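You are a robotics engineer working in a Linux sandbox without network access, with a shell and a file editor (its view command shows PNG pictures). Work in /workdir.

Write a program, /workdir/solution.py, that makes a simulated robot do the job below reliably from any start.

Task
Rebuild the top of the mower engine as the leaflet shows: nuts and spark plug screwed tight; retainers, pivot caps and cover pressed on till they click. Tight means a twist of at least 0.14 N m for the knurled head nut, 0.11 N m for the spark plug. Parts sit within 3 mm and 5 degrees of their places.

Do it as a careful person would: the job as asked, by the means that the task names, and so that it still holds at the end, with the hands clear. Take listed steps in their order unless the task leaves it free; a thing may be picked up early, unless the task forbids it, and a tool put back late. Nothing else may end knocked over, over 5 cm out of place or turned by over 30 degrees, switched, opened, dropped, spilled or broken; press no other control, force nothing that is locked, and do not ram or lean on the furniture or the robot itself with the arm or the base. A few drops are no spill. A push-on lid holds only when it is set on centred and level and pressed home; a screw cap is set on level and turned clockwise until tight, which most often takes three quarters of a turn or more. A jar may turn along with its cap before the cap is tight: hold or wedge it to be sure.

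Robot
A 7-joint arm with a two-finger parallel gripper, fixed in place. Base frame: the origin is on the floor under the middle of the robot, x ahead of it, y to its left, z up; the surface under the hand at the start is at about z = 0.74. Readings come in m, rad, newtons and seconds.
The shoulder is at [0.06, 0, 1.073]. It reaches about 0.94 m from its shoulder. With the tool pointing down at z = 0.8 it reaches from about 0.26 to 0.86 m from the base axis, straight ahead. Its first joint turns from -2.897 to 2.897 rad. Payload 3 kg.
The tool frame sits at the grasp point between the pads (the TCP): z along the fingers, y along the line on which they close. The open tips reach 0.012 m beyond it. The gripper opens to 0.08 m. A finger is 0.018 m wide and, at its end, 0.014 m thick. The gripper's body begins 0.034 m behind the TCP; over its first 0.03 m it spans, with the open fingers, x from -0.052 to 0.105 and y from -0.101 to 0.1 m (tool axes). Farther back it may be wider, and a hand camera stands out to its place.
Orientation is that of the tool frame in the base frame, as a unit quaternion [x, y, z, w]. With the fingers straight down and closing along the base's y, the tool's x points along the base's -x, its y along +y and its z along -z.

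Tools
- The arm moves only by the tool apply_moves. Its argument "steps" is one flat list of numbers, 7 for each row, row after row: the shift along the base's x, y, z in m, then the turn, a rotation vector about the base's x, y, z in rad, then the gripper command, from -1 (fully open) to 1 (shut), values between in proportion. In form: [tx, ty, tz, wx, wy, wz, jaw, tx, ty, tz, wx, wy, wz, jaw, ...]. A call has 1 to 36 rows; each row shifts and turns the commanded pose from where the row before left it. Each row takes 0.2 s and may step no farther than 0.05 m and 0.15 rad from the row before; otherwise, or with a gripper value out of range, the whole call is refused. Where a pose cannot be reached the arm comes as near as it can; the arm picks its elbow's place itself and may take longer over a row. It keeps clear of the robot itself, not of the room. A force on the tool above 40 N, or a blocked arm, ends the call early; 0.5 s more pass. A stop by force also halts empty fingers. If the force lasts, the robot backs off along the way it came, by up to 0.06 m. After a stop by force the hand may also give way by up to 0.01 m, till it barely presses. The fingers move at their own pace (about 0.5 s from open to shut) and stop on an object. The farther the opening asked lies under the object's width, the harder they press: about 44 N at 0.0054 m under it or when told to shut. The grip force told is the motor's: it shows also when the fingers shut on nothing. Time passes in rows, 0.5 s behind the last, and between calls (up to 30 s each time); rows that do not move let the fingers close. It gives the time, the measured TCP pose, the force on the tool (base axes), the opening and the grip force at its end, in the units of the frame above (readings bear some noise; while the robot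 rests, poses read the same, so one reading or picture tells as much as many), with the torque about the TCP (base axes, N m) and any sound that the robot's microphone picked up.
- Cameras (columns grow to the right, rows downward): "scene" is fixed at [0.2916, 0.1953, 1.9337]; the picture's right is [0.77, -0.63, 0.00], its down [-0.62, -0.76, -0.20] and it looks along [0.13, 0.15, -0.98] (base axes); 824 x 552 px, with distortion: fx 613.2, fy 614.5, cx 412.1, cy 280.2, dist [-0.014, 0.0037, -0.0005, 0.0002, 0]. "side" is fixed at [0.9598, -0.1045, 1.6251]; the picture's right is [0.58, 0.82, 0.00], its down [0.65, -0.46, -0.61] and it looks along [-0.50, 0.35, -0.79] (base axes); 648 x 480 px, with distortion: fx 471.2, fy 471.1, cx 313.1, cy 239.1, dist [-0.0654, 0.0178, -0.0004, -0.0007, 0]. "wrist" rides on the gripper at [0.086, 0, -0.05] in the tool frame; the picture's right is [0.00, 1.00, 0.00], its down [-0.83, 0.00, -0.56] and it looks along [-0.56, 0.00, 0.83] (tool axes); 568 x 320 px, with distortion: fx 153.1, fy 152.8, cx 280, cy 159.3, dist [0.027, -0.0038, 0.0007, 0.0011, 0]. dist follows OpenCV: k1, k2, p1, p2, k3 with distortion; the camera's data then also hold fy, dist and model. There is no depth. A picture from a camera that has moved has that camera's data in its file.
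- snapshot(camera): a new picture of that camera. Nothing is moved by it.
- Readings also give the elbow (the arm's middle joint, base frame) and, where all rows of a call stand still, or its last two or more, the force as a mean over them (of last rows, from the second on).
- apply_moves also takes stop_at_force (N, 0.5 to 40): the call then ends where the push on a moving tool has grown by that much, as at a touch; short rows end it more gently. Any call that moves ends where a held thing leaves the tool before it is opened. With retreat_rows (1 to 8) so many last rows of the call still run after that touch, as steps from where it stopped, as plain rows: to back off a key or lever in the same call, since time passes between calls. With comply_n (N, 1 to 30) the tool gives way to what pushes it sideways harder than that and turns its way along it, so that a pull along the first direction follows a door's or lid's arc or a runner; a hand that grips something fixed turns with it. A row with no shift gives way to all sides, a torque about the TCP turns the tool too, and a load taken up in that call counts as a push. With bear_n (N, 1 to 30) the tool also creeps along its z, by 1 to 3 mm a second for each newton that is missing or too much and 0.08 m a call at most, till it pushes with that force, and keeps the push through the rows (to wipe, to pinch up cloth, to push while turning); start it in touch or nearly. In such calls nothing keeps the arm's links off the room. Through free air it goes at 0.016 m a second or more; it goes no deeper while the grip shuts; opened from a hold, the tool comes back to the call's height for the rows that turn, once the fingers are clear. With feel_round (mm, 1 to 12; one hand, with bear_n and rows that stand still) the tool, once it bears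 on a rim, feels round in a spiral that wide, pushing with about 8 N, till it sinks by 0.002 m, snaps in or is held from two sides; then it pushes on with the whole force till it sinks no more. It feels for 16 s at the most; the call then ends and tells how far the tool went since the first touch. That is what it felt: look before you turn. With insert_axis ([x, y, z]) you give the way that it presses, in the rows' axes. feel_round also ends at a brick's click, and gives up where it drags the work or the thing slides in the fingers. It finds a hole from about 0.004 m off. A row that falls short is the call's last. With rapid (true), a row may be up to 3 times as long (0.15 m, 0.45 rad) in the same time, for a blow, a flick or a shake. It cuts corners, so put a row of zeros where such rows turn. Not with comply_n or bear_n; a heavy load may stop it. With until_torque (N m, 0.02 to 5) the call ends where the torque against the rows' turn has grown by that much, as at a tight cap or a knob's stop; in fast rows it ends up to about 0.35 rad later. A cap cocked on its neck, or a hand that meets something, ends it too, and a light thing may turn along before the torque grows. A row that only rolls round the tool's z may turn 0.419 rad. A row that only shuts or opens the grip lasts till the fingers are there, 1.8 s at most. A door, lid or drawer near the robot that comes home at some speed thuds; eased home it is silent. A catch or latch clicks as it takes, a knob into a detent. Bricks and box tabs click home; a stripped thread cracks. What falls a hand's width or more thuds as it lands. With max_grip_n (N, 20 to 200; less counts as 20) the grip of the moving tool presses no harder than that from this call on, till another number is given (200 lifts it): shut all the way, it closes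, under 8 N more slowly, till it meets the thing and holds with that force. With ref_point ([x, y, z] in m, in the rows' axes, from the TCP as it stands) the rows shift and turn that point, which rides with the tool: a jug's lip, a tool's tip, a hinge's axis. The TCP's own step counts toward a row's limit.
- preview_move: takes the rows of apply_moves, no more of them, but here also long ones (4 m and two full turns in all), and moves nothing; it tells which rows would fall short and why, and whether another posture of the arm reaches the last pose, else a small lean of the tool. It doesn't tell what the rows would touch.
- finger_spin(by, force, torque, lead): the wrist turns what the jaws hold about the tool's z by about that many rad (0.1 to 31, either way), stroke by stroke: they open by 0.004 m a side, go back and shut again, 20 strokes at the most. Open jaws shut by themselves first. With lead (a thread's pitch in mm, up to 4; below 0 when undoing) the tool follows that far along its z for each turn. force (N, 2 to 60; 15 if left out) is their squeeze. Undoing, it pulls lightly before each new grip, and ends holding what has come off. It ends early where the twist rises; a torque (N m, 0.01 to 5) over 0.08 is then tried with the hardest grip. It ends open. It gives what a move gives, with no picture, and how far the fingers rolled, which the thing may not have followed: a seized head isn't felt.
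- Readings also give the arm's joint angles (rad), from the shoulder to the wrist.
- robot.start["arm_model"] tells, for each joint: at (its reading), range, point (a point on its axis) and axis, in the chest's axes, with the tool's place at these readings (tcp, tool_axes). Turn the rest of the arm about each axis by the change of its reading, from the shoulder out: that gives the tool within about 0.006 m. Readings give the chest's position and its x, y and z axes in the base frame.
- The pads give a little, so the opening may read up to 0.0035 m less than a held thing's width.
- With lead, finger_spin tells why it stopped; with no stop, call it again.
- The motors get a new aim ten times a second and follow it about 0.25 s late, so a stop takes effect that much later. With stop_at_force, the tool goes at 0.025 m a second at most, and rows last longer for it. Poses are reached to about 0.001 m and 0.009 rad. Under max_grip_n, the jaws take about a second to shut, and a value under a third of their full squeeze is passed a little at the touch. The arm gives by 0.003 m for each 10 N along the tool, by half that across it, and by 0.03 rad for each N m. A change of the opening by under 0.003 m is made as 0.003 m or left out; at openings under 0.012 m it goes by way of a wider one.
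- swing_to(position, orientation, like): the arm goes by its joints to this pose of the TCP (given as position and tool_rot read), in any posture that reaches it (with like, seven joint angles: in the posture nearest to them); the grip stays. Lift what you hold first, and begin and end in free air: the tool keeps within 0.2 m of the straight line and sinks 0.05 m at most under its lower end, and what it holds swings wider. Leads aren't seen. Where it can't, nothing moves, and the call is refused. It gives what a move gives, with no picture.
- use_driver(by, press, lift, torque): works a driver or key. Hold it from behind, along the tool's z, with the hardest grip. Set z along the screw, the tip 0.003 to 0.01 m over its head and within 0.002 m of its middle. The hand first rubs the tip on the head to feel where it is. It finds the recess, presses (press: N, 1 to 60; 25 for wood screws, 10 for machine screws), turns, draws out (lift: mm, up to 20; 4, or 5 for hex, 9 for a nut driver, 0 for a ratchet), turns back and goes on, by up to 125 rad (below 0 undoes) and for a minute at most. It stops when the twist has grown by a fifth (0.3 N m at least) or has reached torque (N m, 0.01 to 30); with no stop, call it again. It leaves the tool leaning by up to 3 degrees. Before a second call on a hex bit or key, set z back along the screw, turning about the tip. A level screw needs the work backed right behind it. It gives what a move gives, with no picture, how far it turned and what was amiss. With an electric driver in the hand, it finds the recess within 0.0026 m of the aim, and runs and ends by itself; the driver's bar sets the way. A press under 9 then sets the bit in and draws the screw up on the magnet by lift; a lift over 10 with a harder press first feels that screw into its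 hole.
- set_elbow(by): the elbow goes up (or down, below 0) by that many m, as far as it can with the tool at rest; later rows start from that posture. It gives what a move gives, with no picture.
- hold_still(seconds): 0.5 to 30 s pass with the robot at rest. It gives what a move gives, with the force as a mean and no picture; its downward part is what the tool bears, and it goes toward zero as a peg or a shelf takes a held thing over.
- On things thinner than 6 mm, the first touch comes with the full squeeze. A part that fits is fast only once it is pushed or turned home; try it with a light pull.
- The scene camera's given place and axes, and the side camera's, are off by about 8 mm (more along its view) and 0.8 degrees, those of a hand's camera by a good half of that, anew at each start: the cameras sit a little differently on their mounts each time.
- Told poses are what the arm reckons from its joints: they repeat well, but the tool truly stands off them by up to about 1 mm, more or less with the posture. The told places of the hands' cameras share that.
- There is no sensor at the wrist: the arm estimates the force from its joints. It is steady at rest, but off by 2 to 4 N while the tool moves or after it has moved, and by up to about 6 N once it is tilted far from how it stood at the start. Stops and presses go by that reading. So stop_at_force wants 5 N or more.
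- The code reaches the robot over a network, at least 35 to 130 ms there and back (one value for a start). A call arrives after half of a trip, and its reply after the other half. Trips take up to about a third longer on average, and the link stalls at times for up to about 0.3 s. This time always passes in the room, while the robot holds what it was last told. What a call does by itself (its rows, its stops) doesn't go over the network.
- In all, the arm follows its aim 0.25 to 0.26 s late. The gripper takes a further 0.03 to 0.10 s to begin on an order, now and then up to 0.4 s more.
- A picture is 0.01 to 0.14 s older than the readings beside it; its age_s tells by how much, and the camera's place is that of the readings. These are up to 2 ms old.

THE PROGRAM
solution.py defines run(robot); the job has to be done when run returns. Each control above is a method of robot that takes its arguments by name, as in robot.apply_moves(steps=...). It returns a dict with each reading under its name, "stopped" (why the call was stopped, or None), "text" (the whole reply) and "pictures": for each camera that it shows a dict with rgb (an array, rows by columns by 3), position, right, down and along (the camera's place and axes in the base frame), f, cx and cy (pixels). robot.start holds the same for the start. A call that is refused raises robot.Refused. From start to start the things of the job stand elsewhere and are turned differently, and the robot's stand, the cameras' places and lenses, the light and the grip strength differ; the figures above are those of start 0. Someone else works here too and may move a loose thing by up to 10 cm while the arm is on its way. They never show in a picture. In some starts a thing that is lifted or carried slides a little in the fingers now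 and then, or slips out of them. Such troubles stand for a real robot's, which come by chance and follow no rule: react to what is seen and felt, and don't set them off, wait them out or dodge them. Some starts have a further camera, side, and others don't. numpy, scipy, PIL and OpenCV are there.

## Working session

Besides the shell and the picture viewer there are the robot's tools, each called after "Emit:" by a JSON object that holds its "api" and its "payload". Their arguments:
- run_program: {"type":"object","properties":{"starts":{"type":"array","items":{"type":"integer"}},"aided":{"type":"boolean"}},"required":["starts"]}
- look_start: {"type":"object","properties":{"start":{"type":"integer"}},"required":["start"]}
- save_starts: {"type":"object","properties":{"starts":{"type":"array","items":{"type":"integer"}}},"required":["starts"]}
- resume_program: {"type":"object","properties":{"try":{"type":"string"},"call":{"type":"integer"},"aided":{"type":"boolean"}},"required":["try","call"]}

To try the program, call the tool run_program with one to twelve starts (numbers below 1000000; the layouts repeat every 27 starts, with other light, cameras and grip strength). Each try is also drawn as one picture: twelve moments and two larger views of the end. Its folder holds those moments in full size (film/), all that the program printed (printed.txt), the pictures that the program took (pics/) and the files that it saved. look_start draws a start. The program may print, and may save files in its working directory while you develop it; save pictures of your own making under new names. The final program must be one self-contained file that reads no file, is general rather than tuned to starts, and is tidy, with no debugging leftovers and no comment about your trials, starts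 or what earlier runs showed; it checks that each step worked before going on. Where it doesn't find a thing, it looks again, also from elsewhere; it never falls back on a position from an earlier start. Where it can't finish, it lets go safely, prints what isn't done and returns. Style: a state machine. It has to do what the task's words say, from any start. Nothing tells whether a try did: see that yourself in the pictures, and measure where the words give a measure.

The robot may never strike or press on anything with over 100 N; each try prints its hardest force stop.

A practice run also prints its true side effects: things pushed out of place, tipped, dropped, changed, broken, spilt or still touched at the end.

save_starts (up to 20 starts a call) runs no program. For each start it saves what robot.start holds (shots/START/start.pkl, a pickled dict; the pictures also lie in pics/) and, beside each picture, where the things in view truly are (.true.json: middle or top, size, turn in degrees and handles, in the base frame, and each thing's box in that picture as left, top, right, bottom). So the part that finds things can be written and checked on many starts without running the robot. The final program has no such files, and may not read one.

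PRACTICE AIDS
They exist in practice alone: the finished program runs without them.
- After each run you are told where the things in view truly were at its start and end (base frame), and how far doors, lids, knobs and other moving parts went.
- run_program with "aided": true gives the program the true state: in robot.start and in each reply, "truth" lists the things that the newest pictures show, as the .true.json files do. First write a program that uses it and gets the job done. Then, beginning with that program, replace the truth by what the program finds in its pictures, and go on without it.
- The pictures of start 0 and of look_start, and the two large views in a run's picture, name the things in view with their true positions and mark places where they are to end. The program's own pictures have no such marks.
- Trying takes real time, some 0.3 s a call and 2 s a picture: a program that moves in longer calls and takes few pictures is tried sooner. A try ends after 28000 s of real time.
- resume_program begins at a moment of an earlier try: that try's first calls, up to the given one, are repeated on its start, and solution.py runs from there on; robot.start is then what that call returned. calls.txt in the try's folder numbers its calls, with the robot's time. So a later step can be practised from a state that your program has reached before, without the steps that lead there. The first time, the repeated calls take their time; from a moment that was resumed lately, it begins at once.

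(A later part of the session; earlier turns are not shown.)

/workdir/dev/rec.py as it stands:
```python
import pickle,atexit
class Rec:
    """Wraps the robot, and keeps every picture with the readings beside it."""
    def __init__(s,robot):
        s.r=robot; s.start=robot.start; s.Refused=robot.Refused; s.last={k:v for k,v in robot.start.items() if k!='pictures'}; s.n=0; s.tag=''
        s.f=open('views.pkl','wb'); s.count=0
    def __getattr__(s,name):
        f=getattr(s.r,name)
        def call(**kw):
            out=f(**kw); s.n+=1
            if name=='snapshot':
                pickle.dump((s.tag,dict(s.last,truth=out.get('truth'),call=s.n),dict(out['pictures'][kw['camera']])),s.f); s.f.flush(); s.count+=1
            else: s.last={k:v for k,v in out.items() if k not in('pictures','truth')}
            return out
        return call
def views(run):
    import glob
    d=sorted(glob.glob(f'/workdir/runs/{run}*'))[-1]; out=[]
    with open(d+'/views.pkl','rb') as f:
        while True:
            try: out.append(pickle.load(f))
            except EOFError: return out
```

View /workdir/start0/pics/000_scene.png

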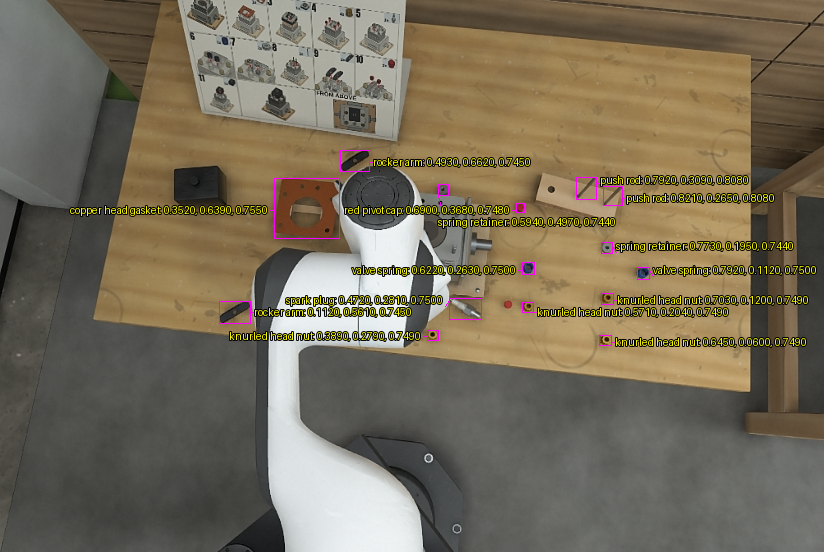

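```bash
cd /workdir; cat dev/exp.py; for n in 008 013 014; do echo "=== $n"; cat runs/${n}_start3/solution.py; cat runs/${n}_start3/printed.txt | head -40; done
```

```text
import sys; sys.path.insert(0,'/workdir/dev')
import numpy as np, pickle, time, os
from scipy.spatial.transform import Rotation as Rot
D=np.radians
def tool(yaw,pitch=0.):
    return (Rot.from_euler('z',yaw)*Rot.from_euler('y',-pitch)*Rot.from_quat([0,1,0,0]))
def at(pose,x,y,z):
    c,s=np.cos(pose[3]),np.sin(pose[3]); return np.array([pose[0]+(c*x-s*y)/1000,pose[1]+(s*x+c*y)/1000,pose[2]+z/1000])
ENG=np.array([.4492,.4506,.8997,D(-44.8)]); HEAD=np.array([.1774,.5332,.774,D(110.4)]); GAS=np.array([.317,.6233,.755,D(-37.6)]); COV=np.array([.07646,.6501,.74,D(-38.39)])
TOP=ENG+[0,0,.0355,0]
class A:
    def __init__(s,robot,jaw=None):
        s.r=robot; s.last=robot.start; s.log=[]; s.n=0
        s.jaw=(1-s.last['finger_gap']/.04 if s.last['grip_force']<3 else 1) if jaw is None else jaw
        s.jaw=float(np.clip(s.jaw,-1,1))
        s.sync()
    def sync(s): s.p=np.array(s.last['position']); s.R=Rot.from_quat(s.last['tool_rot'])
    def rep(s,tag,full=False):
        L=s.last; s.n+=1
        e=np.array(L['position'])-s.p; er=(Rot.from_quat(L['tool_rot'])*s.R.inv()).as_rotvec()
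        print(s.n,tag,L['position'],np.round(e*1000,1),np.round(er*1000).astype(int),'F',L['ft_force'],'T',L['wrist_torque'],'gap',L['finger_gap'],L['grip_force'],'t',L['time'],(L['stopped'] or '').replace('the force on the tool','F').replace('the commanded pose','aim')[:110],{k:v for k,v in L.items() if not k.startswith('stopped') and k not in ('stopped','text','time','position','tool_rot','ft_force','wrist_torque','finger_gap','grip_force','joint angles','elbow','chest position','chest axes','truth','pictures','mean force','stops so far',"joints allow a turn about the tool's z of")} or '')
        extra=[l for l in L['text'].split('\n') if not l.startswith('stopped in row') and l.split(':')[0] not in ('time','position','tool_rot','ft_force','wrist_torque','finger_gap','grip_force','joint angles','elbow','chest position','chest axes','mean force','stops so far',"joints allow a turn about the tool's z of")]
        if extra and (full or len(extra)>0): print('     ',' | '.join(extra)[:600])
    def rows(s,p,R,step,turn=.14):
        d=np.array(p)-s.p; w=(R*s.R.inv()).as_rotvec()
        n=int(max(1,np.ceil(np.linalg.norm(d)/step),np.ceil(np.linalg.norm(w)/turn)))
        return [list(np.r_[d/n,w/n,s.jaw])]*n
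    def move(s,p,R=None,still=1,step=.045,tag='move',**kw):
        R=s.R if R is None else R
        rows=s.rows(p,R,step)+[[0,0,0,0,0,0,s.jaw]]*still
        for i in range(0,len(rows),36):
            s.last=s.r.apply_moves(steps=[float(v) for r in rows[i:i+36] for v in r],**kw)
            if s.last['stopped']: break
        s.p=np.array(p,float); s.R=R; s.rep(tag)
        if np.linalg.norm(np.array(s.last['position'])-s.p)>.005 or s.last['stopped']: s.p=np.array(s.last['position'])
    def rel(s,x=0,y=0,z=0,**kw): s.move(s.p+np.array([x,y,z])/1000,**kw)
    def grip(s,gap=None,n=1,**kw):
        s.jaw=1. if gap is None else 1-gap/40
        s.last=s.r.apply_moves(steps=[0,0,0,0,0,0,float(s.jaw)]*n,**kw); s.rep('grip')
    def call(s,name,**kw):
        s.last=getattr(s.r,name)(**kw); s.rep(name); s.p=np.array(s.last['position'])
        if name!='hold_still': s.sync()
    def snap(s,tag,cam='wrist'):
        r=s.r.snapshot(camera=cam); s.n+=1
        s.log.append((tag,{k:v for k,v in s.last.items() if k!='pictures'},dict(r['pictures'][cam])))
        pickle.dump(s.log,open('log.pkl','wb'))
        return r

    def path(s,pts,tag='path',**kw):
        rows=[]
        for p,R,gap in pts:
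            if gap is not None: s.jaw=float(np.clip(1-gap/40,-1,1))
            rows+=s.rows(p,R,.045); s.p=np.array(p,float); s.R=R
        rows+=[[0,0,0,0,0,0,s.jaw]]
        s.last=s.r.apply_moves(steps=[float(v) for r in rows for v in r],**kw); s.rep(tag)
    def fix(s):
        s.p=np.array(s.last['position']); s.R=Rot.from_quat(s.last['tool_rot'])
    def raw(s,rows,tag='raw',**kw):
        s.last=s.r.apply_moves(steps=[float(v) for r in rows for v in r],**kw)
        for r in rows: s.p=s.p+r[:3]; s.R=Rot.from_rotvec(r[3:6])*s.R; s.jaw=r[6]
        if tag: s.rep(tag)
    def stroke(s,ang,open_gap,dz=0):
        n=int(np.ceil(ang/.41)); j=1-open_gap/40
        t0=s.last['wrist_torque'][2]
        s.raw([[0,0,0,0,0,0,j]],None); t1=s.last['wrist_torque'][2]
        s.raw([[0,0,0,0,0,ang/n,j]]*n+[[0,0,dz,0,0,0,j],[0,0,0,0,0,0,1]]+[[0,0,0,0,0,-ang/n,1]]*n,None)
        print('[%.2f %.2f z%.1f F%.1f g%.1f]'%(t0,t0-t1,(s.last['position'][2]-TOP[2])*1000,s.last['ft_force'][2],s.last['finger_gap']*1000),s.last['stopped'] or '',end=' ')
H3=np.array([.4490,.4505,.9355,D(-45.74)])
def fetch(a,xy,zt,yaw,pitch=0,gap=36,tag='held',snap0=False):
    R=tool(yaw,pitch); a.jaw=1-gap/40
    a.move(np.r_[a.p[:2],1.06]); a.move(np.r_[xy,1.06],R); a.move(np.r_[xy,.74+zt/1000+.03],R,still=2)
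    if snap0: a.snap('over')
    a.move(np.r_[xy,.74+zt/1000],R,step=.015,still=2); a.grip(); a.snap(tag+'0'); a.move(np.r_[xy,1.06]); a.snap(tag)
def settle(a,p,R):
    a.move(p,R,still=2)
    e=np.array(a.last['position'])-p; er=Rot.from_quat(a.last['tool_rot'])*R.inv()
    if np.linalg.norm(e)>.0006 or er.magnitude()>.01: a.fix(); a.move(p,R,still=2)
_ns={}
exec(open('/workdir/src/a_base.py').read()+open('/workdir/src/b_kin.py').read(),_ns)
def swing(a,p,R,sw=0.):
    from u import load
    ch=_ns['Chain'](load(3)); q,ok=ch.solve([_ns['Pose'](p,R.as_matrix())],sw)
    a.call('swing_to',position=[float(v) for v in p],orientation=[float(v) for v in R.as_quat()],like=[float(v) for v in q[0]]); print(ok,np.round(q[0],2),a.last['joint angles'])
def azim(xy): return np.arctan2(xy[1],xy[0]-.06)
def far(a,xy,ztip,dyaw,pitch,to,gap=32,dyaw2=0,up=.1):
    R=tool(azim(xy)+D(dyaw),D(pitch)); z=.74+(ztip+12*np.cos(D(pitch))+9*np.sin(D(pitch)))/1000
    a.move(np.r_[a.p[:2],1.08]); a.grip(gap); swing(a,np.r_[xy,z+up+.12],R); a.move(np.r_[xy,z+.03],R,still=2); a.snap('over'); a.move(np.r_[xy,z],R,step=.015,still=2,stop_at_force=8); a.grip(); a.snap('held0')
    a.move(np.r_[xy,z+up+.12]); R2=tool(azim(to)+D(dyaw+dyaw2),D(pitch)); swing(a,np.r_[to,1.06],R2); a.move(np.r_[to,z+.02],R2); a.move(np.r_[to,z+.0005],R2,step=.007,still=2); a.grip(gap); a.rel(z=100); a.snap('put')
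=== 008
import sys; sys.path.insert(0,'/workdir/dev')
from exp import *
def run(robot):
    a=A(robot)
    R=tool(GAS[3]+np.pi); a.jaw=1-55/40
    a.move(at(GAS,0,50.4,200),R)
    a.move(at(GAS,0,50.4,30)); a.snap('pre')
    a.move(at(GAS,0,50.4,7.3),step=.008)
    a.grip(max_grip_n=20); a.snap('held')
    a.rel(z=40,step=.01); a.snap('held')
    a.move(np.r_[a.p[:2],1.0]); a.call('hold_still',seconds=.5)
    R=tool(ENG[3]+np.pi)
    a.move(at(ENG,0,50.4,80),R)
    a.move(at(ENG,0,50.4,58),step=.008); a.snap('over')
    a.move(at(ENG,0,50.4,40),step=.003,stop_at_force=6); a.snap('on')
    a.move(at(ENG,0,50.4,13),step=.005,stop_at_force=6); a.snap('down')
    a.grip(48); a.rel(z=80); a.snap('after')
    # head
    a.move(np.r_[a.p[:2],1.05]); a.jaw=-1
    R=tool(HEAD[3]+np.pi/2-np.pi)
    a.move(at(HEAD,0,10,270),R); a.move(at(HEAD,0,10,70)); a.snap('pre')
    a.move(at(HEAD,0,10,13.5),step=.01,stop_at_force=8)
    a.grip(max_grip_n=200); a.snap('held')
    a.rel(z=30,step=.01); a.snap('held'); a.call('hold_still',seconds=.5)
    a.move(np.r_[a.p[:2],1.05]); a.snap('held')
1 move [0.3486, 0.6637, 0.9554] [0.8 0.5 0.4] [-4  1  1] F [-0.6, 1.4, -0.8] T [-0.11, 0.02, 0.02] gap 0.055 0.0 t 4.4  {"joints allow a turn about the tool's z of": [3.665, -2.618]}
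      joints allow a turn about the tool's z of: [3.665, -2.618]
2 move [0.3484, 0.6638, 0.7854] [0.6 0.6 0.4] [-4  1 -2] F [0.3, 1.4, 0.5] T [-0.06, 0.14, -0.03] gap 0.055 0.0 t 5.9  {"joints allow a turn about the tool's z of": [3.665, -2.793]}
      joints allow a turn about the tool's z of: [3.665, -2.793]
4 move [0.3484, 0.6647, 0.767] [0.6 1.5 4.7] [-7  4  1] F [0.0, -1.6, 9.0] T [-0.17, 0.23, 0.19] gap 0.0552 1.3 t 7.4  {"joints allow a turn about the tool's z of": [3.665, -2.793]}
      joints allow a turn about the tool's z of: [3.665, -2.793]
5 grip [0.3484, 0.6654, 0.7673] [0.6 2.2 5. ] [3 3 3] F [-0.1, 1.8, 9.1] T [-0.23, 0.13, 0.15] gap 0.0 33.4 t 10.5  {'mean force': [0.09, 0.7, 8.5], "joints allow a turn about the tool's z of": [3.665, -2.793]}
      mean force: [0.09, 0.7, 8.5] | joints allow a turn about the tool's z of: [3.665, -2.793]
7 move [0.3485, 0.6639, 0.8026] [0.7 0.7 0.3] [-1  4  3] F [1.4, 1.1, 0.4] T [-0.09, 0.29, 0.05] gap 0.0 33.1 t 12.3  {"joints allow a turn about the tool's z of": [3.665, -2.618]}
      joints allow a turn about the tool's z of: [3.665, -2.618]
9 move [0.3479, 0.6639, 1.0008] [0.1 0.7 0.8] [ 0  0 -2] F [1.5, 1.2, 0.3] T [-0.11, 0.2, -0.01] gap 0.0 32.9 t 14.2  {"joints allow a turn about the tool's z of": [3.491, -2.618]}
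      joints allow a turn about the tool's z of: [3.491, -2.618]
10 hold_still [0.3479, 0.664, 1.0003] [0.1 0.8 0.3] [ 0  0 -2] F [1.5, 1.2, 0.2] T [-0.12, 0.2, 0.0] gap 0.0 33.0 t 15.2  {'mean force': [1.49, 1.25, 0.22]}
      mean force: [1.49, 1.25, 0.22]
11 move [0.4856, 0.4865, 0.9804] [0.9 0.1 0.7] [-1 -2 -2] F [0.1, 2.4, 0.1] T [-0.17, 0.1, -0.1] gap 0.0 33.6 t 17.4  {"joints allow a turn about the tool's z of": [3.665, -2.269]}
      joints allow a turn about the tool's z of: [3.665, -2.269]
12 move [0.4847, 0.4863, 0.958] [-0.  -0.1  0.3] [-3 -3  0] F [0.1, 0.9, 0.9] T [-0.12, 0.1, -0.09] gap 0.0 33.8 t 18.7  {"joints allow a turn about the tool's z of": [4.014, -2.618]}
      joints allow a turn about the tool's z of: [4.014, -2.618]
14 move [0.4849, 0.4865, 0.9396] [ 0.2  0.1 -0.1] [-3 -3  0] F [-0.5, 1.0, -0.3] T [-0.1, -0.03, -0.12] gap 0.0 33.2 t 20.9  {"joints allow a turn about the tool's z of": [4.014, -2.618]}
      joints allow a turn about the tool's z of: [4.014, -2.618]
16 move [0.4853, 0.4868, 0.9128] [0.6 0.4 0.1] [-3 -3  0] F [0.1, 1.9, 0.1] T [-0.13, 0.09, -0.17] gap 0.0 33.5 t 23.0  {"joints allow a turn about the tool's z of": [4.014, -2.618]}
      joints allow a turn about the tool's z of: [4.014, -2.618]
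18 grip [0.4853, 0.4868, 0.9128] [0.6 0.4 0.1] [-3 -3  0] F [0.1, 1.9, 0.0] T [-0.12, 0.1, -0.17] gap 0.0476 0.1 t 24.0  {'mean force': [0.09, 1.94, 0.02], "joints allow a turn about the tool's z of": [4.014, -2.618]}
      mean force: [0.09, 1.94, 0.02] | joints allow a turn about the tool's z of: [4.014, -2.618]
19 move [0.4849, 0.4864, 0.9934] [0.2 0.  0.7] [-1 -2  0] F [0.5, 1.1, 0.2] T [-0.15, 0.15, -0.11] gap 0.0476 0.0 t 25.2  {"joints allow a turn about the tool's z of": [3.665, -2.269]}
      joints allow a turn about the tool's z of: [3.665, -2.269]
21 move [0.4845, 0.4865, 1.0502] [-0.2  0.1  0.2] [-3 -3  0] F [1.0, 1.4, 0.0] T [0.0, 0.29, 0.03] gap 0.0476 0.0 t 26.5  {"joints allow a turn about the tool's z of": [3.665, -2.269]}
      joints allow a turn about the tool's z of: [3.665, -2.269]
22 move [0.1687, 0.53, 1.0439] [ 0.7  0.3 -0.1] [ 6 -1 -4] F [0.8, 0.4, -0.1] T [-0.13, 0.17, 0.01] gap 0.0796 0.1 t 30.2  {"joints allow a turn about the tool's z of": [1.047, -4.538]}
      joints allow a turn about the tool's z of: [1.047, -4.538]
23 move [0.1685, 0.5299, 0.8445] [0.5 0.2 0.5] [ 2  2 -4] F [0.5, 1.4, 0.0] T [0.0, 0.12, -0.09] gap 0.0796 0.0 t 32.0  {"joints allow a turn about the tool's z of": [1.396, -5.411]}
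      joints allow a turn about the tool's z of: [1.396, -5.411]
25 move [0.1686, 0.5302, 0.7874] [ 0.6  0.5 -0.1] [ 2  2 -4] F [-0.3, 1.5, 0.4] T [0.0, 0.09, -0.11] gap 0.0796 0.0 t 35.1  {"joints allow a turn about the tool's z of": [1.571, -5.411]}
      joints allow a turn about the tool's z of: [1.571, -5.411]
26 grip [0.1685, 0.5299, 0.7874] [ 0.5  0.2 -0.1] [-1  4 -4] F [0.5, 0.3, 0.3] T [0.15, 0.56, 0.05] gap 0.06 43.1 t 36.6  {'mean force': [-0.18, 1.16, 1.16], "joints allow a turn about the tool's z of": [1.571, -5.411]}
      mean force: [-0.18, 1.16, 1.16] | joints allow a turn about the tool's z of: [1.571, -5.411]
28 move [0.1683, 0.5298, 0.8176] [0.3 0.1 0.1] [ 0  2 -4] F [0.8, 0.9, -6.6] T [-0.13, 0.12, -0.06] gap 0.0598 42.5 t 38.2  {"joints allow a turn about the tool's z of": [1.571, -5.411]}
      joints allow a turn about the tool's z of: [1.571, -5.411]
30 hold_still [0.1683, 0.5299, 0.8175] [0.3 0.2 0. ] [ 0  2 -4] F [0.8, 1.0, -6.6] T [-0.14, 0.11, -0.06] gap 0.0598 43.2 t 39.3  {'mean force': [0.76, 0.91, -6.6]}
      mean force: [0.76, 0.91, -6.6]
=== 013
import sys; sys.path.insert(0,'/workdir/dev')
from exp import *
def pose(F,P,th,gap,y=10):
    z=np.array([np.cos(th),-np.sin(th)]); u=np.array([np.sin(th),np.cos(th)])
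    t=np.array(P)-12*z+gap/2*u
    R=Rot.from_euler('z',F[3])*Rot.from_euler('y',-(np.pi/2-th))*tool(np.pi/2)
    return at(F,t[0],y,t[1]),R,gap
def run(robot):
    a=A(robot); F=np.r_[GAS[:2],.74,GAS[3]]; th=D(52)
    a.jaw=1
    a.move(at(F,16,10,200),tool(F[3]+np.pi/2))
    a.move(at(F,16,10,34))
    a.move(at(F,16,10,20),step=.002,stop_at_force=5)
    a.move(at(F,-27,10,(a.p[2]-.74)*1000),step=.003,bear_n=6); a.snap('drag')
    a.p=np.array(a.last['position'])-[0,0,.002]; a.jaw=-1
    a.rel(z=50); a.snap('up'); a.snap('up','side')
    a.move(*pose(F,(-110,60),th,80)[:2])
    a.move(*pose(F,(-106,13),th,80)[:2],step=.01); a.snap('a')
    z=np.array([np.cos(th),-np.sin(th)])
    def E(al): return np.array([30,7])+119*np.array([-np.cos(al),np.sin(al)])
    a.move(*pose(F,E(D(6.7))+12*z,th,80)[:2],step=.002,stop_at_force=6); a.snap('b')
    a.path([pose(F,E(D(al))+12*z,th,80) for al in range(8,28,2)]); a.snap('c'); a.snap('c','side')
    a.path([pose(F,E(D(al))+12*z,th,80) for al in range(28,54,2)]); a.snap('d'); a.snap('d','side')
1 move [0.3364, 0.6221, 0.94] [0.6 0.6 0. ] [0 4 1] F [0.7, 0.9, 0.2] T [-0.06, 0.2, -0.12] gap 0.0 24.7 t 2.6  
2 move [0.3356, 0.622, 0.7743] [-0.2  0.5  0.3] [0 4 1] F [-0.5, 0.3, 0.9] T [0.07, 0.02, 0.05] gap 0.0 24.6 t 4.1  
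3 move [0.3359, 0.6217, 0.7675] [0.1 0.2 7.5] [-2  4 -2] F [0.1, 0.7, 1.4] T [-0.07, 0.02, 0.1] gap 0.0 24.8 t 5.8 stopped in row 5: the force on the tool changed by as much a 
4 move [0.3012, 0.6476, 0.7672] [-0.5 -0.1 -0.3] [ 1  3 -2] F [2.3, -0.1, 5.9] T [-0.07, 0.19, 0.04] gap 0.0 24.1 t 9.6  
6 move [0.3015, 0.6474, 0.8147] [ 0.3 -0.2 -0.5] [2 1 1] F [0.7, 1.3, 0.3] T [-0.07, 0.16, 0.09] gap 0.08 0.0 t 10.8  
9 move [0.255, 0.683, 0.8337] [-0.1 -0.6 -0.4] [ 5  6 -2] F [1.2, 1.0, 0.3] T [-0.06, 0.18, -0.03] gap 0.08 0.1 t 12.7  
10 move [0.2589, 0.6806, 0.7866] [ 0.7 -0.6 -0.5] [ 3  5 -3] F [1.2, 0.9, 1.3] T [-0.2, 0.2, 0.03] gap 0.08 0.0 t 14.5  
12 move [0.2778, 0.6651, 0.7852] [-0.4 -0.7 -0.3] [ 3  5 -3] F [1.3, 1.6, 0.3] T [-0.3, 0.09, -0.11] gap 0.08 0.2 t 17.9  
14 path [0.2867, 0.6581, 0.8234] [-0.4 -0.8 -0.4] [ 3  5 -3] F [0.8, 2.2, -1.1] T [-0.32, 0.04, -0.18] gap 0.08 0.1 t 20.7  
17 path [0.3137, 0.6379, 0.8651] [-0.1 -0.5 -0.3] [ 3  5 -3] F [0.3, 1.9, -0.5] T [-0.31, 0.15, -0.13] gap 0.08 0.0 t 24.2  
=== 014
import sys; sys.path.insert(0,'/workdir/dev')
from exp import *
def pose(F,P,th,gap,y=10):
    z=np.array([np.cos(th),-np.sin(th)]); u=np.array([np.sin(th),np.cos(th)])
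    t=np.array(P)-12*z+gap/2*u
    R=Rot.from_euler('z',F[3])*Rot.from_euler('y',-(np.pi/2-th))*tool(np.pi/2)
    return at(F,t[0],y,t[1]),R,gap
def run(robot):
    a=A(robot); F=np.r_[GAS[:2],.74,GAS[3]]; th=D(52)
    z=np.array([np.cos(th),-np.sin(th)])
    def E(al): return np.array([30,7])+119*np.array([-np.cos(al),np.sin(al)])
    P=E(D(52))+12*z
    a.p,a.R,_=pose(F,P,th,80); a.snap('lean')
    a.path([pose(F,P,th,g) for g in range(72,0,-8)]); a.grip(max_grip_n=200); a.snap('f')
    a.rel(z=40,step=.01); a.call('hold_still',seconds=.5); a.snap('g'); a.snap('g','side')
    a.rel(z=150)
    p,R,_=pose(ENG,(-48,80),0,1.5)
    a.move(p,R); a.snap('h'); a.snap('h','side'); a.snap('h','scene'); print(a.last['joint angles'],a.last['elbow'])
    a.move(pose(ENG,(-48,48),0,1.5)[0],step=.008); a.snap('i'); a.snap('i','side'); a.snap('i','scene')
    a.move(pose(ENG,(-48,18),0,1.5)[0],step=.002,stop_at_force=5); a.snap('j'); a.snap('j','side')
2 path [0.2907, 0.6548, 0.8422] [-0.6 -0.9 -1. ] [-2  2 -4] F [1.5, 0.7, -0.6] T [-0.14, 0.23, -0.06] gap 0.007 0.4 t 27.0  
3 grip [0.2907, 0.6549, 0.842] [-0.6 -0.8 -1.2] [-2  5 -3] F [1.6, 0.7, -0.3] T [-0.11, 0.26, -0.07] gap 0.0006 43.1 t 27.8  
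5 move [0.2908, 0.6549, 0.8831] [-0.5 -0.8 -0.1] [-2  5 -3] F [1.7, 0.3, -1.1] T [-0.14, 0.28, -0.06] gap 0.0006 43.2 t 29.6  
6 hold_still [0.2909, 0.6549, 0.883] [-0.4 -0.8 -0.2] [-2  5 -3] F [1.7, 0.4, -1.1] T [-0.15, 0.27, -0.06] gap 0.0006 43.2 t 30.7  
9 move [0.2911, 0.6549, 1.0326] [ 0.2  0.  -0.4] [-2  5 -3] F [1.8, 0.8, -0.1] T [-0.14, 0.29, -0.21] gap 0.0006 42.8 t 32.4  
10 move [0.4134, 0.4999, 0.9806] [-0.3 -0.1  0.1] [-1  1 -1] F [1.0, 0.9, 0.0] T [-0.03, 0.1, 0.0] gap 0.0008 42.9 t 34.5  
[1.593, 0.826, -0.386, 1.527, -1.007, 1.787, 0.728] [0.084, 0.2851, 1.231]
14 move [0.4131, 0.5004, 0.9481] [-0.6  0.4 -0.3] [-1  3 -2] F [0.9, 0.9, -0.4] T [-0.1, 0.1, 0.11] gap 0.0008 43.6 t 36.5  
18 move [0.4127, 0.5002, 0.9443] [-1.   0.2 25.8] [-1  1 -1] F [0.6, 1.9, 1.9] T [-0.09, 0.14, 0.06] gap 0.0008 43.5 t 38.1 stopped in row 4: the force on the tool changed by as much a 
```

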